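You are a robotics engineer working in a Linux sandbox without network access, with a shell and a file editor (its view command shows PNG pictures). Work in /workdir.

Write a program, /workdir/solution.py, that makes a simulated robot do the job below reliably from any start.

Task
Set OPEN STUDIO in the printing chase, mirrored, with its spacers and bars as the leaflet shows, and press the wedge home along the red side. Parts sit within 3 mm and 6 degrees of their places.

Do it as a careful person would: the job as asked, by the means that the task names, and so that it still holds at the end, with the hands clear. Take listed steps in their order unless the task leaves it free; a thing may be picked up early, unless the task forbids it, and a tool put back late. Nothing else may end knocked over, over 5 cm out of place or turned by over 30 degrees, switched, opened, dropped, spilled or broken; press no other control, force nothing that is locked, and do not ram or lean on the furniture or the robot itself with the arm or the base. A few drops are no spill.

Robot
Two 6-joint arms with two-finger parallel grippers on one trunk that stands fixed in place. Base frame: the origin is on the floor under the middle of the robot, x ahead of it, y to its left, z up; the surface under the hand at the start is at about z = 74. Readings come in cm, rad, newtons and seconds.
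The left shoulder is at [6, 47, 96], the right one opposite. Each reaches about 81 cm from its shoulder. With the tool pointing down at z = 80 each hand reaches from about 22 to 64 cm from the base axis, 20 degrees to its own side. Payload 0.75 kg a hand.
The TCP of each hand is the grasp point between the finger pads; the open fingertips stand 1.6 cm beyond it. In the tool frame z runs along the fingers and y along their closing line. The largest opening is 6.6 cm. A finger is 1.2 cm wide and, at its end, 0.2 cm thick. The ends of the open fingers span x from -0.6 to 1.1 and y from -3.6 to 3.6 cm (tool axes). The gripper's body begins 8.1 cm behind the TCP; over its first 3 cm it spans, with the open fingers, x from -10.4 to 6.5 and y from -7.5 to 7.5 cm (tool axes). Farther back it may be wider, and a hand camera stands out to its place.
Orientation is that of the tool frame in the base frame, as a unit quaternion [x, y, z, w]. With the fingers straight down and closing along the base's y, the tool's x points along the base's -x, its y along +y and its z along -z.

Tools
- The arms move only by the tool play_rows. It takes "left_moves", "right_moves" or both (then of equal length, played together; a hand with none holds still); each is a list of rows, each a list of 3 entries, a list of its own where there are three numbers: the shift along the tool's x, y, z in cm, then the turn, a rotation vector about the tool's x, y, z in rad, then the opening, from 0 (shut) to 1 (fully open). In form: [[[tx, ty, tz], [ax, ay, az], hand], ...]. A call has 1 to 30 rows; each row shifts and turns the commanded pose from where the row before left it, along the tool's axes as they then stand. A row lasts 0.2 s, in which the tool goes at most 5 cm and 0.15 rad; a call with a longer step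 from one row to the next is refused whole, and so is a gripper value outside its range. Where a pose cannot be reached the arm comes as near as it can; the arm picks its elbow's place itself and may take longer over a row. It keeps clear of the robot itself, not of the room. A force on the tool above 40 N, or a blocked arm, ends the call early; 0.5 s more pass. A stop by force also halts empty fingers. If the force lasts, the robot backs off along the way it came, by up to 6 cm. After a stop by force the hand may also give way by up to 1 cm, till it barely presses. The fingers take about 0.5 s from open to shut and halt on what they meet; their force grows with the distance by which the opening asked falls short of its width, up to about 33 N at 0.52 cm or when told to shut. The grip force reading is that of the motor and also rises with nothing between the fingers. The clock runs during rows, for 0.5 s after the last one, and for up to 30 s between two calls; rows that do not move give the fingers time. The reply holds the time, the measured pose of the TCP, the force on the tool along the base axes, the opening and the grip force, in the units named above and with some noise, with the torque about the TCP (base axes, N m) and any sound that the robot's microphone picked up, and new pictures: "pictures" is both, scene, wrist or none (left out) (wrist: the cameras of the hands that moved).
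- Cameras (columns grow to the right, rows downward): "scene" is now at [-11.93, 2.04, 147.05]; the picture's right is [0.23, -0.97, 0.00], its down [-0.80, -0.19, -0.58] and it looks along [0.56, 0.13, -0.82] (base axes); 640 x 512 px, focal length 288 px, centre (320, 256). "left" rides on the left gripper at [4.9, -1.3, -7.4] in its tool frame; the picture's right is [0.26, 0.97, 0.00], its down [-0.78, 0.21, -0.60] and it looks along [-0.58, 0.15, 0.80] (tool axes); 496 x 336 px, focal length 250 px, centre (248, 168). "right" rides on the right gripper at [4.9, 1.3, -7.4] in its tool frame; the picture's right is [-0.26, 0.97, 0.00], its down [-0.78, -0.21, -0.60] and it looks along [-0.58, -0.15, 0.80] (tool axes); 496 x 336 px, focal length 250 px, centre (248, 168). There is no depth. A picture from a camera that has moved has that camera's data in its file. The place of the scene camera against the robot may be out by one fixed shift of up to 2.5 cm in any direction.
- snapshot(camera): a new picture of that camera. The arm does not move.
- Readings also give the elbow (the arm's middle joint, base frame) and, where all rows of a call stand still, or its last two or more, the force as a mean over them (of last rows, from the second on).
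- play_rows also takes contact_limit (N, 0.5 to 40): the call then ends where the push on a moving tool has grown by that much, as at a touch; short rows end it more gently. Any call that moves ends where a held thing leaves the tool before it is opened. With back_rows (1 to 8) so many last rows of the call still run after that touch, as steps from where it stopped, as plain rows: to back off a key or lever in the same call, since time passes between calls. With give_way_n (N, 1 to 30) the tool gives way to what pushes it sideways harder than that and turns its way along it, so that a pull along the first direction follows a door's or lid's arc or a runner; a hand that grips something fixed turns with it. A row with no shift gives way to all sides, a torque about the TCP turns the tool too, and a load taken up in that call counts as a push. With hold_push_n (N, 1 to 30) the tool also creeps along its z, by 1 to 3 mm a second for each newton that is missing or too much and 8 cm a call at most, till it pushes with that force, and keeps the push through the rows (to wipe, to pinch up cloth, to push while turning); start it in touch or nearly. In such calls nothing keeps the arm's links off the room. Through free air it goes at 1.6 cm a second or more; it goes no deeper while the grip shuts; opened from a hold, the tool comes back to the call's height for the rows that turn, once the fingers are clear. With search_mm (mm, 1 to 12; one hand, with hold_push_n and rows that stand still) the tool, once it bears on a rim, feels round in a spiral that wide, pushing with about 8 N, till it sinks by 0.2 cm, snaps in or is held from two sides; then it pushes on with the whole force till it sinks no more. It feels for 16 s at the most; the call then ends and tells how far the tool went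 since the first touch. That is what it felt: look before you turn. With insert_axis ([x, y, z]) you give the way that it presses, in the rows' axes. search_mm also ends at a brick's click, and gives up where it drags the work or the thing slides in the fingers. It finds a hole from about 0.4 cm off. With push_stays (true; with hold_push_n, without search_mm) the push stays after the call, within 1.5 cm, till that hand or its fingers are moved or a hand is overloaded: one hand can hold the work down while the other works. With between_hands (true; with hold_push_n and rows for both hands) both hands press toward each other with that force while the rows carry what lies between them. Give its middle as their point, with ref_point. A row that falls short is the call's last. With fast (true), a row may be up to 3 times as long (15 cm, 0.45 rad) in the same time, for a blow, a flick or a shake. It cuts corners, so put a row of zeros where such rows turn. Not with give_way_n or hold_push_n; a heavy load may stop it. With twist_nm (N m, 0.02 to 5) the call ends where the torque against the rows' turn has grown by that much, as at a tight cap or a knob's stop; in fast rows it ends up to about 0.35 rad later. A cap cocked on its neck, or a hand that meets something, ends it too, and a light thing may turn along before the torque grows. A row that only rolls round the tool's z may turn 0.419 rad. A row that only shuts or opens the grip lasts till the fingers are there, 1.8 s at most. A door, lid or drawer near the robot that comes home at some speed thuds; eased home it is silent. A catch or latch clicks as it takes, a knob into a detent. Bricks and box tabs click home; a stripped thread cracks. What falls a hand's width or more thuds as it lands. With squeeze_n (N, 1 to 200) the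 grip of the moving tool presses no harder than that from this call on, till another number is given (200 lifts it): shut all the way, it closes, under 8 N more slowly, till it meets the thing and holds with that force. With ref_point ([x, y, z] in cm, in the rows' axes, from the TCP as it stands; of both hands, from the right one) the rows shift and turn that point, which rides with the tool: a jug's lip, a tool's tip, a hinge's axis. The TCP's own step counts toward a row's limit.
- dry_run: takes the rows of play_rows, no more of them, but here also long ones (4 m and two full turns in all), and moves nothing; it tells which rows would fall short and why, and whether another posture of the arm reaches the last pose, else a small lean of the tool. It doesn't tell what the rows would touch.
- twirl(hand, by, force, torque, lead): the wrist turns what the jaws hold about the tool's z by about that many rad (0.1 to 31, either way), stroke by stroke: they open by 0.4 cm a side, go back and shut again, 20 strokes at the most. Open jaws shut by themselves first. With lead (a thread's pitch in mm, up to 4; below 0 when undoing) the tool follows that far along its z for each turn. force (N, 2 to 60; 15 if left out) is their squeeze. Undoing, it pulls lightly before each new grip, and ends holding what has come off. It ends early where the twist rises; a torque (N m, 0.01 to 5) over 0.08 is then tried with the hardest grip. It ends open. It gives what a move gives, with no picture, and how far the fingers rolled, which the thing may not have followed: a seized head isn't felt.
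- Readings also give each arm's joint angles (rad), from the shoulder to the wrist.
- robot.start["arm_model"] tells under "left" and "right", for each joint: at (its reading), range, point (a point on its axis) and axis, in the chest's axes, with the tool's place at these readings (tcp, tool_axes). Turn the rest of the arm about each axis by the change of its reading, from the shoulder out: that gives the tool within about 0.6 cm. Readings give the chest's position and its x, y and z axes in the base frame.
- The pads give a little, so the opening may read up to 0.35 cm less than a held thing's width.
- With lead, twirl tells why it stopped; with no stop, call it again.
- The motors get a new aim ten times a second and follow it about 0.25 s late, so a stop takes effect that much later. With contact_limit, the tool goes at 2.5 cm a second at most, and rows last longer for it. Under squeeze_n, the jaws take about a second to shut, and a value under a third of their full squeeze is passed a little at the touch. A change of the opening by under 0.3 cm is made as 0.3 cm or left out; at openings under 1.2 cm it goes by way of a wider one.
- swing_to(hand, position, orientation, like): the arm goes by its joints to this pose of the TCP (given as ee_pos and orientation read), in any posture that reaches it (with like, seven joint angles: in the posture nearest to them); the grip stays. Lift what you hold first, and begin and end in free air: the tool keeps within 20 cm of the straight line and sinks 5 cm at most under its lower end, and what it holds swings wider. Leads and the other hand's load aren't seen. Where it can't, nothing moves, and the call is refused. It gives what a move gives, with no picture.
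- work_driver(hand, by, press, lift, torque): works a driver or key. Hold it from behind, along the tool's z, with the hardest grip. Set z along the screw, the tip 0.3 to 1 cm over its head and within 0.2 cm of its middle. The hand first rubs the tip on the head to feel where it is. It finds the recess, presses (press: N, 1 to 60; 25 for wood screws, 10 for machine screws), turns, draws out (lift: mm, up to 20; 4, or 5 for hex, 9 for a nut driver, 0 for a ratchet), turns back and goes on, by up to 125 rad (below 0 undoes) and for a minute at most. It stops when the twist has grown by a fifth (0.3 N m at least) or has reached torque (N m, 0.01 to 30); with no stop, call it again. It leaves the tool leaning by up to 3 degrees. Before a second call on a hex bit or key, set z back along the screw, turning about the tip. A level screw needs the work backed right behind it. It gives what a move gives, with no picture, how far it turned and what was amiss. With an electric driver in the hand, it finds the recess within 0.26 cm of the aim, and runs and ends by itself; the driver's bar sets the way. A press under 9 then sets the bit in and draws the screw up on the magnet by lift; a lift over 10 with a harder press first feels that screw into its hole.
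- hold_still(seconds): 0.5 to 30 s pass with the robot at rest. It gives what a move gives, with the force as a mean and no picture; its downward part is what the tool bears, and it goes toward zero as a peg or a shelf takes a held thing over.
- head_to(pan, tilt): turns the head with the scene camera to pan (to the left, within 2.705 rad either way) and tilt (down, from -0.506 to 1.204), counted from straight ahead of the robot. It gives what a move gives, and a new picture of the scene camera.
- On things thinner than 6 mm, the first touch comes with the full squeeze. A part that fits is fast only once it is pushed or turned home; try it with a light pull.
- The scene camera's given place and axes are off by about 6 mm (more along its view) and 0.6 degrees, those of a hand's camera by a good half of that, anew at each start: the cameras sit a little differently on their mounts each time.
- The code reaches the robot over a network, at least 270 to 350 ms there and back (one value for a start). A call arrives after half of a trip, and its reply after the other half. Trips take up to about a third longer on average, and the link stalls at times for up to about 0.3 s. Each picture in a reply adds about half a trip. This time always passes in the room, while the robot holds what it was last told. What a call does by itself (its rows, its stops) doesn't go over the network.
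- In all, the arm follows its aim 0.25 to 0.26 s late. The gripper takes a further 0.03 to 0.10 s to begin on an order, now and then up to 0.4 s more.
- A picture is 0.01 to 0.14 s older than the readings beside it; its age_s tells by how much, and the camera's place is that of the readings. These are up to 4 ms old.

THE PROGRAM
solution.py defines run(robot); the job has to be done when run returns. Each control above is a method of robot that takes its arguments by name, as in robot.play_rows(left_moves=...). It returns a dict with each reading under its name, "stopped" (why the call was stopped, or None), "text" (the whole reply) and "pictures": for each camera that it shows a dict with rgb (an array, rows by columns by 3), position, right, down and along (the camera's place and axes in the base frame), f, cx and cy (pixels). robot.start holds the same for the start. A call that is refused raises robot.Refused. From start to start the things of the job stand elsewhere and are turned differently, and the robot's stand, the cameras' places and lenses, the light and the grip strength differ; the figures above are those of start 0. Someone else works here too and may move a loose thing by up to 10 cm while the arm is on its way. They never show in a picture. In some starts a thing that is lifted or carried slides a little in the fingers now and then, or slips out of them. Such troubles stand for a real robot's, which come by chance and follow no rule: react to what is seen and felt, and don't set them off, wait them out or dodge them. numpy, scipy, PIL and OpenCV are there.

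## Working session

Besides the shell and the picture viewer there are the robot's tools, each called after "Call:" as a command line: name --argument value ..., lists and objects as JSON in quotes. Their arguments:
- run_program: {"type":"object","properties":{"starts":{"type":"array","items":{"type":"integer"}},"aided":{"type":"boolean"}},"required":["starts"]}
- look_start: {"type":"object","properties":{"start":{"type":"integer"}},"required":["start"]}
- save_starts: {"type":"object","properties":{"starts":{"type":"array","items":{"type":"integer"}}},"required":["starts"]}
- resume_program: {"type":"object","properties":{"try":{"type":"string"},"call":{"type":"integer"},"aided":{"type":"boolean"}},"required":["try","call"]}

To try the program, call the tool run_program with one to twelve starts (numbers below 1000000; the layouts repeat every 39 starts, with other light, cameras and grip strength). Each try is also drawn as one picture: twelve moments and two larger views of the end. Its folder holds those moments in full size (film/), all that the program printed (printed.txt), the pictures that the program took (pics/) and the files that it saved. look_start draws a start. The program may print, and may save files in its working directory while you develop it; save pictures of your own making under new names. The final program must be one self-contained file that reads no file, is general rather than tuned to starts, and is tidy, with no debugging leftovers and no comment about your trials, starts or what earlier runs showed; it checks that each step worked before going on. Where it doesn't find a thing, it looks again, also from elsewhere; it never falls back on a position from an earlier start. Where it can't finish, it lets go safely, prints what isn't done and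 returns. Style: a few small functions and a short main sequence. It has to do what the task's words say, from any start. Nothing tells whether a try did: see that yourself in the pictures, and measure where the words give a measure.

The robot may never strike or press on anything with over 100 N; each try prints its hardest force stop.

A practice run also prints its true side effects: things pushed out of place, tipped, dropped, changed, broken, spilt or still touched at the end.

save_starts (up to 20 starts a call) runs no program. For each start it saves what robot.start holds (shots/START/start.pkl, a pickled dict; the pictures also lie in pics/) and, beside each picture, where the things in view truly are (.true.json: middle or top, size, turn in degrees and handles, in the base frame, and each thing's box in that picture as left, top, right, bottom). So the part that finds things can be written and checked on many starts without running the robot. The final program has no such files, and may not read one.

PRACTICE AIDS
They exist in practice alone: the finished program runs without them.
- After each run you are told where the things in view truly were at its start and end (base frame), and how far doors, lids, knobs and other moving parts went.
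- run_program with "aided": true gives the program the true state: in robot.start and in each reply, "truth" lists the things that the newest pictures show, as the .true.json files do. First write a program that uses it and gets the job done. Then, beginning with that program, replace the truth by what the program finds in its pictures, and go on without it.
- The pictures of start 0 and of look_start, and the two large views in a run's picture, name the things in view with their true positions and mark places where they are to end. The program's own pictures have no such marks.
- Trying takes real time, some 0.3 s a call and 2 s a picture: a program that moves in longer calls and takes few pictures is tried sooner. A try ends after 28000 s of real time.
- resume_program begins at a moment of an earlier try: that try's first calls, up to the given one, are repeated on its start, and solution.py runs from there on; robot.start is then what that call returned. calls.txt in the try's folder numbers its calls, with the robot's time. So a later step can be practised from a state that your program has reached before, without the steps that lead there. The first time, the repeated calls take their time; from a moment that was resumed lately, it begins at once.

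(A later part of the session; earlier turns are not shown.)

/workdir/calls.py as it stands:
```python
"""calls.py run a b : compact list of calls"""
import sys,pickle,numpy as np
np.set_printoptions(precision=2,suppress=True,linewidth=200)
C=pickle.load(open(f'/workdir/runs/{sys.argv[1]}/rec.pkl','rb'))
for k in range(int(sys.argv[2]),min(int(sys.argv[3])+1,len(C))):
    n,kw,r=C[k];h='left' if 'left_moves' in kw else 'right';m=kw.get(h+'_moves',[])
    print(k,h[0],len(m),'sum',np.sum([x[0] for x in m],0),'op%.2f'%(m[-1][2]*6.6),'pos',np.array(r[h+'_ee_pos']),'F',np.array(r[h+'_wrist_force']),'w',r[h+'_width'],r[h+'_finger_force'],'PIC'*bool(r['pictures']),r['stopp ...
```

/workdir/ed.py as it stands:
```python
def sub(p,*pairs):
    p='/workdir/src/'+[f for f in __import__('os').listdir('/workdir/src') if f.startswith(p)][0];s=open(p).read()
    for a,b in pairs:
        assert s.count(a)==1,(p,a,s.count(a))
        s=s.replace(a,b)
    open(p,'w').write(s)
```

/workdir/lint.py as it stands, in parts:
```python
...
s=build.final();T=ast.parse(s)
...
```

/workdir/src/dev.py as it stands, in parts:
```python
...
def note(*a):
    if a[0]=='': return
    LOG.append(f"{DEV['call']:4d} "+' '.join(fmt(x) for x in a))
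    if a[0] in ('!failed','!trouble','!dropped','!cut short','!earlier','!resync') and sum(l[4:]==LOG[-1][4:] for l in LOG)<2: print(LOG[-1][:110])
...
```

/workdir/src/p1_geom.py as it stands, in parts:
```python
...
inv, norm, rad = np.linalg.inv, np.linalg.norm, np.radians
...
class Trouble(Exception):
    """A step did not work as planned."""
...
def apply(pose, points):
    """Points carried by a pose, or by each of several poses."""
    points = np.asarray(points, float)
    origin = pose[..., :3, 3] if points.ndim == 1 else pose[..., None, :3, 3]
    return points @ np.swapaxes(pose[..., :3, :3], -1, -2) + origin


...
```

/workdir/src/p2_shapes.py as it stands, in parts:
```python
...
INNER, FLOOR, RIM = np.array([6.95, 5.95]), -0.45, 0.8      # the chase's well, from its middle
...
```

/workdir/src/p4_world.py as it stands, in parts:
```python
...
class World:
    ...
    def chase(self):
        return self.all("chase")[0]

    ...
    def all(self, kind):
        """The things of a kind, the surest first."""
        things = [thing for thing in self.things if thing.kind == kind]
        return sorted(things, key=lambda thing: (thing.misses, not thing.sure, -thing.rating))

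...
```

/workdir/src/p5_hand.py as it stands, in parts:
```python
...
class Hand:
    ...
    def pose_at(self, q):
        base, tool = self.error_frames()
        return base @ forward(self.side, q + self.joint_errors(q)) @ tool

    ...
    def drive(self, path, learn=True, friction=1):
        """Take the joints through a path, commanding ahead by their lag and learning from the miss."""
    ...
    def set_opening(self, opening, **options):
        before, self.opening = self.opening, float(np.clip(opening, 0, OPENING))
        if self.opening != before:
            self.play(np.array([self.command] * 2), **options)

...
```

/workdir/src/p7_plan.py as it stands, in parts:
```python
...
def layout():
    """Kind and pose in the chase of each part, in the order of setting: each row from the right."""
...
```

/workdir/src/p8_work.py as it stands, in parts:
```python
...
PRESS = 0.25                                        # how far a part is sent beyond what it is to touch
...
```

```bash
cd /workdir && for r in 047_start150 047_start191; do grep '!' runs/$r/log.txt | awk '$1>=520 && $1<=610' | cut -c1-190; python3 calls.py $r 538 556 | cut -c1-150; done
```

```text
 523 !pushed bar#17 [-0.07 -0.16  0.    0.    0.    0.  ] True true(-0.1,-0.2,0.0 y0 t0) ch[37.6, -1.7]-93
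 530 !handover (40.89,-27.13,78.96 y-93.9 t89.6) right 1.74 (4.15,1.58,0.00 y-0.0 t90.0) (28.00,-17.69,78.50 y-139.0 t35.0)
 532 !taking (28.13,-17.77,78.29 y-139.9 t34.9) left 1.05 (-0.55,0.00,1.98 y-0.0 t172.5)
 540 !foot 0.00 (0.21,0.08,2.05 y0.8 t172.1)
 545 !foot 0.00 (-0.11,0.13,1.65 y-0.0 t173.0)
 548 !cut short stopped in row 2 (left hand): the held thing left the tool; the commanded pose is now the measured one []
 548 !foot 0.00 (0.12,0.11,1.42 y-0.2 t172.4)
 551 !trouble the left hand has met something 
 571 !handover (28.52,-22.21,78.28 y89.4 t90.2) right 1.41 (4.15,1.58,0.00 y-0.0 t90.0) (28.00,-17.76,78.50 y-135.7 t35.0)
 574 !taking (28.44,-17.67,78.67 y-136.2 t34.7) left 0.96 (-2.80,0.00,1.98 y-0.0 t172.5)
 576 !resync [ 0.   -0.02 -0.01 -0.01  0.    0.01]
 582 !foot 0.00 (-2.14,-0.27,1.89 y-0.1 t171.6)
 587 !foot 0.00 (-2.21,0.13,1.75 y0.2 t172.3)
 594 !foot 0.00 (-2.25,0.22,1.37 y0.2 t172.4)
 599 !foot 1.34 (-2.20,0.06,0.97 y0.2 t172.1)
538 l 2 sum [ 0.09 -0.22 -0.15] op4.00 pos [ 27.22 -15.85  81.05] F [ 2.5 -7.5 -1.8] w 3.98 0.1    
539 l 2 sum [0.19 0.56 0.64] op4.00 pos [ 27.17 -15.87  81.11] F [-1.6  9.2  1.1] w 3.98 0.0    
540 l 2 sum [-0.  0.  0.] op0.00 pos [ 27.1  -16.01  81.09] F [-2.1  4.7  1. ] w 0.0 22.2    {'squeeze_n': 10}
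541 l 2 sum [-0.  0.  0.] op4.00 pos [ 27.01 -15.93  81.  ] F [-2.2  6.  -0.3] w 4.0 0.0    
542 l 2 sum [-0.6  -0.27  0.36] op4.00 pos [ 27.25 -16.03  80.8 ] F [-1.9  7.3  1.8] w 4.0 0.1    
543 l 2 sum [ 0.29 -0.31 -0.7 ] op4.00 pos [ 27.26 -15.96  80.69] F [ 1.2 -3.2 -2.8] w 4.0 0.1    
544 l 2 sum [ 0.04 -0.09  0.09] op4.00 pos [ 27.36 -15.98  80.76] F [ 0.7 -0.8 -0.8] w 4.0 0.1    
545 l 2 sum [0. 0. 0.] op0.00 pos [ 27.46 -16.    80.81] F [ 1.1 -3.3 -0.8] w 0.0 16.0    {'squeeze_n': 10}
546 l 2 sum [0. 0. 0.] op4.00 pos [ 27.44 -15.92  80.77] F [ 0.3  1.9 -1.5] w 4.0 0.2    
547 l 2 sum [-0.41  0.5   0.91] op4.00 pos [ 27.31 -16.15  80.51] F [-4.6  9.8  1.3] w 4.0 0.0    
548 l 2 sum [-0.  0.  0.] op0.00 pos [ 27.41 -16.2   80.58] F [ 1.1 -1.7 -0.2] w 0.0 9.1  stopped in row 2 (left hand): the held thing left the tool; 
549 l 2 sum [-0.  0.  0.] op4.00 pos [ 27.51 -16.25  80.62] F [ 1.2 -3.  -0.8] w 4.0 0.1    
550 l 2 sum [-0.43 -1.59 -0.31] op4.00 pos [ 28.17 -16.73  81.57] F [-2.8  6.3  0.4] w 4.0 0.1    
551 l 6 sum [ 1.1  -0.96 -4.16] op4.00 pos [ 27.16 -15.47  84.61] F [  3.5 -11.6  -2.5] w 4.0 0.1    
552 l 30 sum [-31.12  18.27 -17.17] op4.00 pos [41.2  22.61 96.8 ] F [ 4.9 -4.8 -0.5] w 4.0 0.2    
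553 l 18 sum [ 7.59 19.56 -2.85] op4.00 pos [29.93 41.23 97.99] F [ 4.7 -2.6 -0.1] w 4.0 0.0    
554 r 30 sum [ 0.04  5.41 -2.37] op0.00 pos [ 25.3  -21.7   84.27] F [-0.2 -1.6 -3.9] w 2.58 33.0    
555 r 25 sum [0.65 3.63 5.29] op0.00 pos [ 28.71 -18.85  79.42] F [-0.1  1.6  1.4] w 2.58 33.0    
556 r 1 sum [0 0 0] op0.00 pos [ 28.7  -18.86  79.36] F [0.8 1.4 2.7] w 2.58 33.2 PIC   
 521 !handover (40.47,-21.75,78.03 y65.2 t90.5) right 1.26 (4.15,1.58,0.00 y-0.0 t90.0) (38.00,-10.45,78.50 y-129.8 t35.0)
 524 !taking (37.83,-10.43,78.33 y-129.6 t34.6) left 0.45 (-0.35,0.00,2.04 y-0.0 t180.0)
 535 !foot 0.00 (-0.03,-0.11,2.00 y-0.1 t179.7)
 540 !foot 0.00 (-0.00,0.36,1.79 y-0.3 t179.8)
 547 !cut short stopped in row 2 (left hand): the held thing left the tool; the commanded pose is now the measured one []
 547 !foot 0.00 (0.12,0.20,1.43 y-0.2 t179.5)
 553 !trouble the left hand has met something 
 575 !handover (34.65,-12.11,78.16 y-45.1 t89.6) right 1.04 (4.85,1.58,0.00 y-180.0 t90.0) (33.00,-10.45,78.50 y-165.3 t35.0)
 577 !taking (33.06,-10.51,78.36 y-165.6 t34.9) left 0.35 (-0.55,0.00,1.98 y-0.0 t172.5)
 579 !resync [ 0.   -0.02 -0.    0.01  0.   -0.01]
 587 !foot 0.00 (-0.04,0.03,1.94 y-0.1 t172.3)
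 592 !foot 1.33 (0.02,-0.15,1.69 y-0.2 t172.2)
538 l 2 sum [ 0.03  0.06 -0.53] op3.10 pos [36.04 -9.47 80.63] F [ 3.7 -7.7 -1.2] w 3.11 0.1    
539 l 2 sum [ 0.17 -0.55 -0.15] op3.10 pos [36.12 -9.5  80.83] F [-1.7  4.2 -0.4] w 3.11 0.1    
540 l 2 sum [0. 0. 0.] op0.00 pos [36.27 -9.65 81.14] F [-1.4  2.9 -0.5] w 0.0 11.2    {'squeeze_n': 10}
541 l 2 sum [0. 0. 0.] op3.10 pos [36.27 -9.66 81.16] F [-0.4  1.5 -0.2] w 3.11 0.0    
542 l 2 sum [-0.42  1.23  1.25] op3.10 pos [36.18 -9.54 80.27] F [-1.4  4.   1.5] w 3.11 0.0    
543 l 2 sum [ 0.49 -1.42 -1.08] op3.10 pos [36.28 -9.8  80.68] F [-1.8  4.9 -1.1] w 3.11 0.1    
544 l 2 sum [-0.12  0.38  0.18] op3.10 pos [36.33 -9.82 80.73] F [ 1.1 -1.1 -1.1] w 3.11 0.1    
545 l 2 sum [-0.03  0.01 -0.  ] op3.10 pos [36.27 -9.65 80.63] F [-2.1  5.4  0.5] w 3.11 0.1    
546 l 2 sum [ 0.06 -0.04 -0.  ] op3.10 pos [36.19 -9.65 80.62] F [-2.3  4.8 -0.3] w 3.11 0.1    
547 l 2 sum [-0.  0.  0.] op0.00 pos [36.2  -9.83 80.76] F [ 0.5 -1.4  0.1] w 0.0 0.0  stopped in row 2 (left hand): the held thing left the tool; the
548 l 2 sum [0. 0. 0.] op3.10 pos [36.19 -9.76 80.73] F [-2.1  5.1  0.9] w 3.11 0.1    
549 l 2 sum [-0.29 -0.58 -0.32] op3.10 pos [36.24 -9.97 80.76] F [ 3.8 -8.4 -2.7] w 3.11 0.0    
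550 l 2 sum [ 0.3  -0.59 -0.75] op3.10 pos [ 36.24 -10.03  81.38] F [  4.2 -10.8  -3.2] w 3.11 0.1    
551 l 2 sum [-0.05  0.45  0.63] op3.10 pos [ 36.37 -10.04  81.44] F [-0.9  2.2  0.5] w 3.11 0.1    
552 l 2 sum [-0.04  0.15  0.12] op3.10 pos [ 36.43 -10.15  81.53] F [ 0.  -0.6  0.2] w 3.11 0.1    
553 l 6 sum [ 0.45 -1.28 -4.45] op3.10 pos [35.26 -9.07 84.81] F [  4.3 -10.   -3.5] w 3.11 0.1    
554 l 30 sum [-26.7   16.01 -12.99] op3.10 pos [40.93 24.71 96.91] F [ 5.2 -5.2  0.4] w 3.11 0.2    
555 l 20 sum [ 8.38 17.31 -2.45] op3.10 pos [28.37 40.49 98.01] F [ 5.  -2.4  1.4] w 3.11 0.0    
556 r 27 sum [ 2.03 -1.01  0.02] op0.00 pos [ 36.97 -15.57  79.9 ] F [2.  1.  2.4] w 2.59 32.5    
```

```bash
cd /workdir && for rc in 047_start160:409 047_start178:403 047_start187:143 050_start206:351 050_start206:186; do r=${rc%:*}; c=${rc#*:}; echo $rc; python3 calls.py $r $((c-9)) $((c)) | cut -c1-130; awk -v c=$c '$1>=c-25 && $1<=c+5' runs/$r/log.txt | grep -E '!|take|load|settled' | cut -c1-160; done
```

```text
047_start160:409
400 l 1 sum [0 0 0] op6.60 pos [33.65 -1.92 80.25] F [-4.7 11.   1.5] w 6.59 0.0 PIC   
401 l 30 sum [ 0.13 26.25  4.29] op6.60 pos [55.75 17.13 81.23] F [ 0.3 -1.2  1.6] w 6.59 0.0    
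402 l 1 sum [0 0 0] op6.60 pos [55.68 17.14 81.02] F [ 1.4 -0.8  1.5] w 6.59 0.0 PIC   
403 l 5 sum [-0.44  0.09  1.57] op6.00 pos [55.82 17.12 79.17] F [-9.5  6.   2.2] w 5.99 0.1    
404 l 2 sum [ 0.05  0.06 -0.56] op6.00 pos [55.8  17.   78.95] F [ 3.6 -2.8 -1.8] w 5.99 0.1    
405 l 2 sum [-0.09  0.07 -0.26] op6.00 pos [55.76 17.   78.96] F [ 9.1 -4.8 -1.6] w 5.99 0.1    
406 l 2 sum [-0.01  0.12 -0.07] op6.00 pos [55.8  17.01 78.9 ] F [ 4.  -2.5 -2.8] w 5.99 0.0    
407 l 2 sum [-0.06 -0.03 -0.09] op6.00 pos [55.65 17.03 78.75] F [-0.2  0.4 -3.4] w 5.99 0.0    
408 l 2 sum [ 0.01  0.05 -0.09] op6.00 pos [55.6  17.04 78.79] F [-2.5  1.  -2.1] w 5.99 0.0    
409 l 5 sum [-0.43 -0.02 -2.68] op6.00 pos [55.74 17.03 81.05] F [ 1.4  0.5 -3.2] w 5.99 0.0    
 385 load S#11 [s0.96 n87 (35.72,-1.50,78.02 y-88.8 t1.5)] [-0.09  0.02 -0.06  0.01 -0.02 -0.01]
 391 settled 0.06
 392 settled 0.02
 400 !examine S#11 0.86 0.86 [ 0.01 -0.01  0.1   0.01 -0.    0.  ]
 400 !set S#11 left 1.85 [-0.22 -0.37  0.06 -0.    0.   -0.01] True true(-0.3,-0.4,0.1 y-1 t0) ch[36.3, 4.0]-88
 408 settled 0.61
 409 !trouble the left hand has met something 
047_start178:403
394 l 26 sum [10.47 25.7   3.68] op6.60 pos [55.89 16.25 81.13] F [11.9 -7.7 -2.7] w 6.58 0.0    
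395 l 1 sum [0 0 0] op6.60 pos [55.88 16.24 81.16] F [10.4 -7.  -2.6] w 6.58 0.1 PIC   
396 l 4 sum [ 0.11 -0.95  3.7 ] op6.00 pos [55.73 16.15 79.26] F [0.6 0.6 2.2] w 5.97 0.0    
397 l 4 sum [0.52 0.1  1.47] op6.00 pos [55.48 16.2  77.41] F [-5.5  2.6  1.7] w 5.97 0.0    
398 l 2 sum [-0.57  0.65 -1.4 ] op6.00 pos [55.91 16.15 78.  ] F [-5.9  4.  -0.4] w 5.97 0.1    
399 l 2 sum [ 0.11 -0.35  0.41] op6.00 pos [55.66 16.07 77.58] F [ 7.3 -4.2 -1.7] w 5.97 0.0    
400 l 2 sum [-0.06  0.16 -0.22] op6.00 pos [55.56 16.2  77.51] F [-3.2  2.6 -2. ] w 5.97 0.1    
401 l 2 sum [ 0.01  0.05 -0.06] op6.00 pos [55.6 16.2 77.7] F [-4.1  3.8 -0.2] w 5.97 0.0    
402 l 2 sum [-0.04  0.02 -0.03] op6.00 pos [55.87 16.04 78.09] F [-6.5  4.2  0.4] w 5.97 0.0    
403 l 6 sum [-0.71  0.38 -4.37] op6.00 pos [55.9  16.13 81.38] F [ 4.2 -1.8 -3.6] w 5.97 0.1    
 378 load S#10 [s0.92 n106 (35.82,-1.79,78.11 y-90.9 t0.5)] [-0.07  0.02  0.11  0.01 -0.01  0.01]
 380 settled 0.05
 384 settled 0.07
 393 !examine S#10 0.88 0.89 [ 0.07 -0.01  0.12 -0.04 -0.01 -0.  ]
 393 !set S#10 left 1.85 [-0.11 -0.14  0.07  0.   -0.    0.  ] True true(-0.2,-0.2,0.1 y0 t0) ch[37.3, 4.0]-90
 396 settled 0.07
 402 settled 0.46
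 403 !trouble the left hand has met something 
 407 settled 0.07
 408 settled 0.06
047_start187:143
134 r 2 sum [ 0.  0. -0.] op0.00 pos [ 45.21 -15.54  76.13] F [-4.7 -1.4  3.2] w 3.29 32.5    {'squeeze_n': 200}
135 r 4 sum [ 2.77  0.48 -4.05] op0.00 pos [ 45.31 -15.52  79.75] F [ 0.3  0.2 -4.5] w 3.29 32.1    
136 r 18 sum [14.66 -2.58 10.7 ] op0.00 pos [44.69  2.34 79.41] F [-7.4 -7.9  1.2] w 3.29 32.2    
137 r 1 sum [0 0 0] op0.00 pos [44.72  2.37 79.43] F [-8.5 -7.9  1.8] w 3.29 32.5 PIC   
138 r 2 sum [-0.32  0.49 -0.32] op0.00 pos [44.88  2.24 79.56] F [-7.5 -7.4  0.8] w 3.29 31.8    
139 r 2 sum [ 0.32 -0.36 -0.3 ] op0.00 pos [44.85  2.23 79.56] F [ 3.3  3.6 -0.4] w 3.29 32.2    
140 r 2 sum [-0.02 -0.02  0.03] op0.00 pos [44.84  2.22 79.56] F [ 0.8  1.1 -0.1] w 3.29 31.7    
141 r 2 sum [-0.02 -0.02  0.03] op0.00 pos [44.84  2.23 79.54] F [ 5.3  4.7 -0.2] w 3.29 32.1    
142 r 2 sum [-0.01 -0.01  0.02] op0.00 pos [44.84  2.23 79.53] F [ 4.2  4.5 -0.3] w 3.29 31.5    
143 r 2 sum [-0.05 -0.07 -0.  ] op0.00 pos [44.71  2.05 79.13] F [ 7.6  5.9 -2. ] w 3.29 32.1    
 121 settled 0.08
 124 settled 0.02
 125 take spacer#16 1.80 1.75 (0.42,-0.03,1.83 y90.5 t179.7)
 125 !gauge spacer#16 1.75 1.80
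 132 settled 0.08
 133 settled 0.12
 134 take spacer#16 3.40 3.29 (0.08,-0.22,1.74 y-0.1 t149.8)
 137 load spacer#16 [s1.00 n41 (45.36,2.95,78.12 y91.1 t0.4)] [ 0.03 -0.03 -0.03 -0.    0.   -0.  ]
 143 settled 0.41
 143 !trouble the right hand has met something 
 147 load spacer#16 [s1.00 n41 (43.43,-5.76,78.64 y0.1 t0.9)] [-0.02  0.01 -0.01  0.    0.    0.01]
050_start206:351
342 l 1 sum [0 0 0] op0.00 pos [39.17 -0.64 80.01] F [ 0.6 -0.5  2. ] w 3.27 32.8 PIC   
343 l 2 sum [-0.24 -0.56 -0.14] op0.00 pos [39.19 -0.62 79.97] F [ 0.7 -1.9  1.4] w 3.27 33.4    
344 l 2 sum [ 1.04 -0.26 -1.19] op0.00 pos [39.31 -0.59 79.99] F [-1.2  1.  -2.2] w 3.27 32.6    
345 l 2 sum [ 0.07 -0.01 -0.01] op0.00 pos [39.35 -0.63 80.05] F [-2.4  4.  -2. ] w 3.27 33.0    
346 l 4 sum [-1.57  0.22  2.94] op0.00 pos [39.37 -0.9  79.06] F [-3.5  3.7  8.8] w 3.27 33.0    
347 l 2 sum [ 0.19  0.07 -0.01] op0.00 pos [39.49 -0.98 79.05] F [-4.3  4.7  6.8] w 3.27 33.4    
348 l 2 sum [-0.12  0.04  0.17] op0.00 pos [39.5  -0.99 79.04] F [-2.6  3.4  8.8] w 3.27 33.3    
349 l 2 sum [-0.06  0.09  0.16] op0.00 pos [39.52 -1.02 79.04] F [-5.9  7.9 11.4] w 3.27 33.4    
350 l 2 sum [ 0.15 -0.   -0.5 ] op0.00 pos [39.54 -1.05 79.  ] F [ 3.4 -3.6  9.8] w 3.27 33.3    
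351 l 2 sum [-0.39  0.03  0.67] op0.00 pos [39.57 -1.08 79.01] F [-5.   6.4 12.2] w 3.27 32.8    
 332 !pushed bar#18 [-0.02 -0.26 -0.01  0.    0.   -0.02] True true(0.0,-0.3,0.0 y-2 t0) ch[40.4, 4.1]-89
 336 settled 0.03
 337 settled 0.08
 338 take S#3 3.40 3.27 (0.20,0.01,1.70 y0.1 t164.8)
 342 load S#3 [s0.83 n110 (39.29,-1.27,78.34 y-90.1 t0.2)] [ 0.08  0.01  0.03  0.   -0.    0.  ]
 345 settled 0.06
 351 settled 1.02
 351 !trouble the left hand has met something 
 354 load S#3 [s0.93 n111 (39.02,17.92,78.76 y-135.3 t0.8)] [-0.04  0.01  0.05 -0.   -0.02  0.  ]
050_start206:186
177 l 1 sum [0 0 0] op6.60 pos [44.77  3.65 83.82] F [-1.6  0.2 -3.5] w 6.58 0.1 PIC   
178 l 20 sum [-0.06  3.35  2.69] op6.60 pos [42.62  4.38 80.68] F [ 5.4 -7.2 -3.4] w 6.58 0.1    
179 l 1 sum [0 0 0] op6.60 pos [42.61  4.38 80.72] F [ 5.7 -6.  -2.6] w 6.58 0.0 PIC   
180 l 28 sum [-24.32  -9.47  -0.07] op6.60 pos [61.03 21.48 81.39] F [-14.3   5.6   0.1] w 6.58 0.0    
181 l 1 sum [0 0 0] op6.60 pos [61.04 21.47 81.4 ] F [-13.5   5.5   0.8] w 6.58 0.1 PIC   
182 l 4 sum [-0.36  0.51  2.56] op6.00 pos [60.91 21.51 79.27] F [-2.1  0.4  2.6] w 5.97 0.1    
183 l 4 sum [-0.77 -0.2   1.34] op6.00 pos [60.92 21.53 77.83] F [0.  0.5 2.7] w 5.97 0.1    
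184 l 2 sum [0. 0. 0.] op0.00 pos [60.73 21.6  77.49] F [-7.2  2.4  0.8] w 0.0 25.9    {'squeeze_n': 200}
185 l 2 sum [0. 0. 0.] op6.00 pos [60.8  21.58 77.5 ] F [ 6.  -2.4 -0.3] w 6.0 0.2    
186 l 7 sum [ 2.15 -0.61 -5.57] op6.00 pos [61.06 21.46 81.37] F [-0.2  0.1 -3.6] w 6.0 0.0    
 162 settled 0.08
 164 settled 0.04
 165 take P#13 3.40 3.27 (0.21,-0.08,2.01 y0.2 t165.1)
 169 load P#13 [s0.82 n112 (44.20,3.52,78.12 y-89.3 t0.2)] [-0.04  0.02 -0.08  0.   -0.   -0.  ]
 170 settled 0.07
 171 settled 0.04
 179 !examine P#13 0.83 0.84 [-0.02 -0.02  0.12 -0.02  0.01 -0.  ]
 179 !set P#13 left 0.70 [-0.16 -0.13  0.08 -0.   -0.   -0.  ] True true(-0.2,-0.2,0.1 y-1 t0) ch[40.4, 4.1]-89
 182 settled 0.04
 183 settled 0.05
 184 take E#9 3.40 0.00 (0.72,-0.22,1.57 y-0.2 t165.0)
 186 !trouble the fingers missed the E 
```

```bash
cd /workdir; head -3 e1[0-4].py e[1-9].py 2>/dev/null | cut -c1-160 | head -70; grep -E 'dropped|does not sit|left the tool' runs/0[3-5]*/log.txt | cut -c1-150
```

```text
==> e10.py <==
def peek(hand,label):
    r=hand.robot.play_rows(**{hand.name+"_moves":[[[0,0,0],[0,0,0],hand.opening/OPENING]]},pictures="wrist");hand.read(r)
    C=hand.world.chase.pose

==> e11.py <==
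def peek(hand,label):
    r=hand.robot.play_rows(**{hand.name+"_moves":[[[0,0,0],[0,0,0],hand.opening/OPENING]]},pictures="wrist");hand.read(r)
    C=hand.world.chase.pose

==> e12.py <==
MODE={'k':0}
def peek(hand,label):
    r=hand.robot.play_rows(**{hand.name+"_moves":[[[0,0,0],[0,0,0],hand.opening/OPENING]]},pictures="wrist");hand.read(r)

==> e13.py <==
def run(robot):
    w=World(robot);h=w.hands[0];h.opening=0
    def truth():

==> e14.py <==
def check_foot(move,wedge):
    hand,opening=move.hand,move.hand.opening;wedge.detail=np.inf;W=[]
    T=[t['tilt'] for t in DEV['truth'] if kind_of(t)=='wedge']

==> e2.py <==
def run(robot):
    LOG.append(robot.start)
    L=Arm(robot,'left');R=Arm(robot,'right')

==> e3.py <==
def run(robot):
    LOG.append(robot.start)
    rng=np.random.default_rng(int(robot.start['left_ee_pos'][0]*100))

==> e4.py <==
def run(robot):
    LOG.append(robot.start)
    L=Arm(robot,'left');R=Arm(robot,'right')

==> e5.py <==
def fine(r,h):
    p,R=reading(r,h);q=joints(r,h)
    for _ in range(2):

==> e6.py <==
import pickle
class Servo:
    def __init__(s,robot,name):

==> e7.py <==
def run(robot):
    world=World();hands=[Hand(robot,world,n) for n in SIDES];L,R=hands
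    for h in hands: h.study(robot.start['pictures'][h.name])

==> e8.py <==
def run(robot):
    world=World(robot)
    for h in world.hands: h.study(robot.start['pictures'][h.name])

==> e9.py <==
def run(robot):
    world=World(robot);L,R=world.hands
    base=np.array([.05,.8,.7,0,.6,0])
runs/030_start11/log.txt: 615 !cut short stopped in row 1 (right hand): the held thing left the tool; the commanded pose is now the measured one []
runs/030_start11/log.txt: 615 !trouble the right arm was stopped: stopped in row 1 (right hand): the held thing left the tool; the commanded pose is n
runs/030_start11/log.txt: 615 !dropped bar#18 (64.49,-16.21,79.85 y87.4 t13.3)
runs/033_start13/log.txt:  90 !trouble the I does not sit in the fingers as it should
runs/033_start13/log.txt: 109 !trouble the I does not sit in the fingers as it should
runs/033_start13/log.txt: 125 !trouble the I does not sit in the fingers as it should
runs/033_start13/log.txt: 146 !trouble the I does not sit in the fingers as it should
runs/033_start13/log.txt: 210 !trouble the I does not sit in the fingers as it should
runs/033_start13/log.txt: 270 !trouble the I does not sit in the fingers as it should
runs/033_start13/log.txt: 288 !trouble the I does not sit in the fingers as it should
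runs/033_start13/log.txt: 305 !trouble the I does not sit in the fingers as it should
runs/033_start13/log.txt: 321 !trouble the I does not sit in the fingers as it should
runs/033_start13/log.txt: 340 !trouble the I does not sit in the fingers as it should
runs/033_start13/log.txt: 445 !trouble the I does not sit in the fingers as it should
runs/033_start13/log.txt: 464 !trouble the I does not sit in the fingers as it should
runs/033_start13/log.txt: 486 !trouble the I does not sit in the fingers as it should
runs/033_start13/log.txt: 506 !trouble the I does not sit in the fingers as it should
runs/033_start13/log.txt: 526 !trouble the I does not sit in the fingers as it should
runs/033_start13/log.txt: 549 !trouble the I does not sit in the fingers as it should
runs/033_start13/log.txt: 568 !trouble the I does not sit in the fingers as it should
runs/033_start13/log.txt: 628 !trouble the I does not sit in the fingers as it should
runs/033_start13/log.txt: 644 !trouble the I does not sit in the fingers as it should
runs/033_start13/log.txt: 660 !trouble the I does not sit in the fingers as it should
runs/033_start13/log.txt: 677 !trouble the I does not sit in the fingers as it should
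runs/033_start13/log.txt: 695 !trouble the I does not sit in the fingers as it should
runs/033_start13/log.txt: 712 !trouble the I does not sit in the fingers as it should
runs/033_start13/log.txt: 731 !trouble the I does not sit in the fingers as it should
runs/033_start13/log.txt: 753 !trouble the I does not sit in the fingers as it should
runs/033_start13/log.txt: 812 !trouble the I does not sit in the fingers as it should
runs/033_start13/log.txt: 864 !trouble the I does not sit in the fingers as it should
runs/033_start13/log.txt: 881 !trouble the I does not sit in the fingers as it should
runs/033_start13/log.txt: 937 !trouble the I does not sit in the fingers as it should
runs/033_start13/log.txt: 955 !trouble the I does not sit in the fingers as it should
runs/033_start13/log.txt: 974 !trouble the I does not sit in the fingers as it should
runs/036_start20/log.txt: 457 !trouble the I does not sit in the fingers as it should
runs/036_start29/log.txt: 317 !cut short stopped in row 4 (right hand): the held thing left the tool; the commanded pose is now the measured one []
runs/036_start29/log.txt: 317 !trouble the right arm was stopped: stopped in row 4 (right hand): the held thing left the tool; the commanded pose is n
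runs/036_start29/log.txt: 317 !dropped bar#18 (60.35,-16.20,79.07 y90.0 t0.3)
runs/041_start0/log.txt: 219 !trouble the N does not sit in the fingers as it should
runs/041_start23/log.txt: 325 !cut short stopped in row 4 (left hand): the held thing left the tool; the commanded pose is now the measured one []
runs/041_start23/log.txt: 325 !trouble the left arm was stopped: stopped in row 4 (left hand): the held thing left the tool; the commanded pose is now
runs/041_start23/log.txt: 325 !dropped bar#18 (45.07,-5.86,79.69 y90.1 t0.7)
runs/041_start38/log.txt: 564 !cut short stopped in row 1 (right hand): the held thing left the tool; the commanded pose is now the measured one []
runs/041_start38/log.txt: 564 !trouble the right arm was stopped: stopped in row 1 (right hand): the held thing left the tool; the commanded pose is n
runs/041_start38/log.txt: 564 !dropped wedge#18 (41.59,-25.56,78.47 y0.8 t100.9)
runs/042_start11/log.txt: 260 !cut short stopped in row 5 (right hand): the held thing left the tool; the commanded pose is now the measured one []
runs/042_start11/log.txt: 260 !trouble the right arm was stopped: stopped in row 5 (right hand): the held thing left the tool; the commanded pose is n
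runs/042_start11/log.txt: 260 !dropped spacer#20 (50.65,-7.97,79.13 y97.0 t3.3)
runs/042_start16/log.txt: 654 !trouble the wedge does not sit in the fingers as it should
runs/042_start35/log.txt: 429 !trouble the I does not sit in the fingers as it should
runs/042_start36/log.txt: 607 !cut short stopped in row 13 (right hand): the held thing left the tool; the commanded pose is now the measured one []
runs/042_start36/log.txt: 607 !trouble the right arm was stopped: stopped in row 13 (right hand): the held thing left the tool; the commanded pose is 
runs/042_start36/log.txt: 607 !dropped bar#18 (61.49,-19.81,79.06 y78.7 t8.6)
runs/043_start39/log.txt: 209 !trouble the N does not sit in the fingers as it should 
runs/043_start39/log.txt: 575 !cut short stopped in row 4 (right hand): the held thing left the tool; the commanded pose is now the measured one []
runs/043_start39/log.txt: 575 !trouble the right arm was stopped: stopped in row 4 (right hand): the held thing left the tool; the commanded pose is n
runs/043_start39/log.txt: 575 !dropped wedge#19 (48.21,-12.59,80.99 y89.9 t0.2)
runs/043_start39/log.txt: 591 !cut short stopped in row 5 (right hand): the held thing left the tool; the commanded pose is now the measured one []
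runs/043_start39/log.txt: 591 !trouble the right arm was stopped: stopped in row 5 (right hand): the held thing left the tool; the commanded pose is n
runs/043_start39/log.txt: 591 !dropped wedge#19 (45.03,-15.33,79.48 y-96.4 t90.0)
runs/044_start110/log.txt: 601 !cut short stopped in row 11 (right hand): the held thing left the tool; the commanded pose is now the measured one []
runs/044_start110/log.txt: 601 !trouble the right arm was stopped: stopped in row 11 (right hand): the held thing left the tool; the commanded pose is
runs/044_start110/log.txt: 601 !dropped wedge#21 (35.15,-17.01,78.94 y-36.7 t85.5)
runs/044_start111/log.txt: 439 !trouble the I does not sit in the fingers as it should 
runs/044_start79/log.txt: 664 !cut short stopped in row 4 (left hand): the held thing left the tool; the commanded pose is now the measured one []
runs/044_start79/log.txt: 664 !trouble the left arm was stopped: stopped in row 4 (left hand): the held thing left the tool; the commanded pose is now
runs/044_start79/log.txt: 664 !dropped wedge#19 (31.63,14.28,79.83 y-90.5 t7.6)
runs/045_start111/log.txt: 677 !cut short stopped in row 30 (right hand): the held thing left the tool; the commanded pose is now the measured one []
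runs/045_start111/log.txt: 677 !trouble the right arm was stopped: stopped in row 30 (right hand): the held thing left the tool; the commanded pose is
runs/045_start111/log.txt: 677 !dropped wedge#20 (30.34,-15.86,79.36 y35.1 t0.7)
runs/045_start116/log.txt: 297 !cut short stopped in row 4 (right hand): the held thing left the tool; the commanded pose is now the measured one []
runs/045_start116/log.txt: 297 !trouble the right arm was stopped: stopped in row 4 (right hand): the held thing left the tool; the commanded pose is 
runs/045_start116/log.txt: 297 !dropped bar#16 (49.76,-15.56,79.49 y90.6 t0.3)
runs/045_start140/log.txt: 310 !cut short stopped in row 5 (left hand): the held thing left the tool; the commanded pose is now the measured one []
runs/045_start140/log.txt: 310 !trouble the left arm was stopped: stopped in row 5 (left hand): the held thing left the tool; the commanded pose is no
runs/045_start140/log.txt: 310 !dropped bar#18 (44.78,-5.72,80.53 y89.1 t0.6)
runs/046_start111/log.txt: 111 !cut short stopped in row 4 (right hand): the held thing left the tool; the commanded pose is now the measured one []
runs/046_start111/log.txt: 111 !trouble the right arm was stopped: stopped in row 4 (right hand): the held thing left the tool; the commanded pose is 
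runs/046_start111/log.txt: 111 !dropped wedge#18 (40.12,-27.05,78.89 y92.1 t108.5)
runs/046_start118/log.txt: 160 !trouble the wedge does not sit in the fingers as it should 
runs/046_start150/log.txt: 154 !cut short stopped in row 1 (right hand): the held thing left the tool; the commanded pose is now the measured one []
runs/046_start150/log.txt: 154 !trouble the right arm was stopped: stopped in row 1 (right hand): the held thing left the tool; the commanded pose is 
runs/046_start150/log.txt: 154 !dropped wedge#19 (30.14,-17.12,80.21 y-38.9 t50.2)
runs/047_start150/log.txt: 548 !cut short stopped in row 2 (left hand): the held thing left the tool; the commanded pose is now the measured one []
runs/047_start187/log.txt: 529 !trouble the I does not sit in the fingers as it should 
runs/047_start191/log.txt: 547 !cut short stopped in row 2 (left hand): the held thing left the tool; the commanded pose is now the measured one []
```

```bash
cd /workdir && cat > e.py <<'E'
from ed import sub
sub('p8',('''    left = np.clip(edge - half[0] - x, -1.5, 0) - 0.42
    steps = [(left, -0.45, 2.7), (left, -0.45, lift + 0.1), (PRESS, PRESS, lift)]
''','''    bar = min([corners[:, 1].min() for corners in outlines if corners[:, 1].mean() > y + 1.2], default=INNER[1])
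    left, near = np.clip(edge - half[0] - x, -1.5, 0) - 0.42, np.clip(bar - half[1] - y - 0.25, -0.9, -0.45)
    steps = [(left, near, 2.7), (left, near, lift + 0.1), (PRESS, PRESS, lift)]
'''),
('''(left, -0.45, 1.65), (PRESS, -0.45, 1.55), (PRESS, -0.45, lift), (0, -0.1, lift)''','''(left, near, 1.65), (PRESS, near, 1.55), (PRESS, near, lift), (0, -0.1, lift)'''))
E
PYTHONPATH=. python3 e.py && python3 lint.py; cat > e16.py <<'E'
_fly=Hand.fly;INJ={}
def fly(s,path):
    w=s.world
    if 'rng' not in INJ:
        INJ['rng']=np.random.default_rng(int(abs(s.robot.start['left_ee_pos'][0]*1000+s.robot.start['right_ee_pos'][1]*777)));INJ['due']={int(INJ['rng'].integers(1,7)),int(INJ['rng'].integers(7,15))}
    if s.held and len(w.forme) in INJ['due'] and s.held.kind==layout()[len(w.forme)][0] and len(path)>3:
        d=np.abs(apply(inv(w.chase.pose),(s.pose_at(path)@s.grasp)[:,:3,3])[:,:2])
        near=np.nonzero((d<INNER+2).all(1))[0]
        if len(path)-1 in near:
            INJ['due'].discard(len(w.forme));k=INJ['rng'].choice(near)
            s.drive(path[:k+1]);s.set_opening(s.held_width+1.5);s.set_opening(0)
            note('!inject',s.held,inv(w.chase.pose)@s.held.pose)
            raise Trouble('injected')
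    return _fly(s,path)
Hand.fly=fly
E
cat build.py; python3 build.py dev e16.py
```

```text
unused def run
no doc: ['run', '__init__', '__init__', '__init__', '__init__', 'add', '__init__', 'read']
2301 lines 204 functions
"""python3 build.py final | python3 build.py dev [experiment.py]  -> solution.py"""
import sys,glob,re
def source(): return ''.join(open(f).read() for f in sorted(glob.glob('/workdir/src/p*.py')))
def final(): return ''.join(l for l in source().splitlines(True) if not re.match(r'\s*(note|checkpoint)\(',l))
RESUMABLE=[('def run(robot):\n    world = World(robot)\n','def run(robot, world=None):\n    world = world or World(robot)\n'),
 ('    persist("find the things", 3, survey, world)\n    persist("draw the chase nearer", 12, draw_chase, world)\n','    if world.home is None:\n        persist("find the things", 3, survey, world)\n        persist("draw the chase nearer", 12, draw_chase, world)\n'),
 ('in enumerate(layout()):\n        persist(','in list(enumerate(layout()))[max(len(world.forme) - 1, 0):]:\n        persist(')]
if __name__=='__main__':
    if sys.argv[1]=='final': s=final()
    else:
        s=source()
        for a,b in RESUMABLE:
            assert s.count(a)==1,a
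            s=s.replace(a,b)
        s+='\n\n'+(open(sys.argv[2]).read() if len(sys.argv)>2 else '')+'\n\n'+open('/workdir/src/dev.py').read()
    compile(s,'solution.py','exec');open('/workdir/solution.py','w').write(s);print(len(s.splitlines()),'lines')
2442 lines
```

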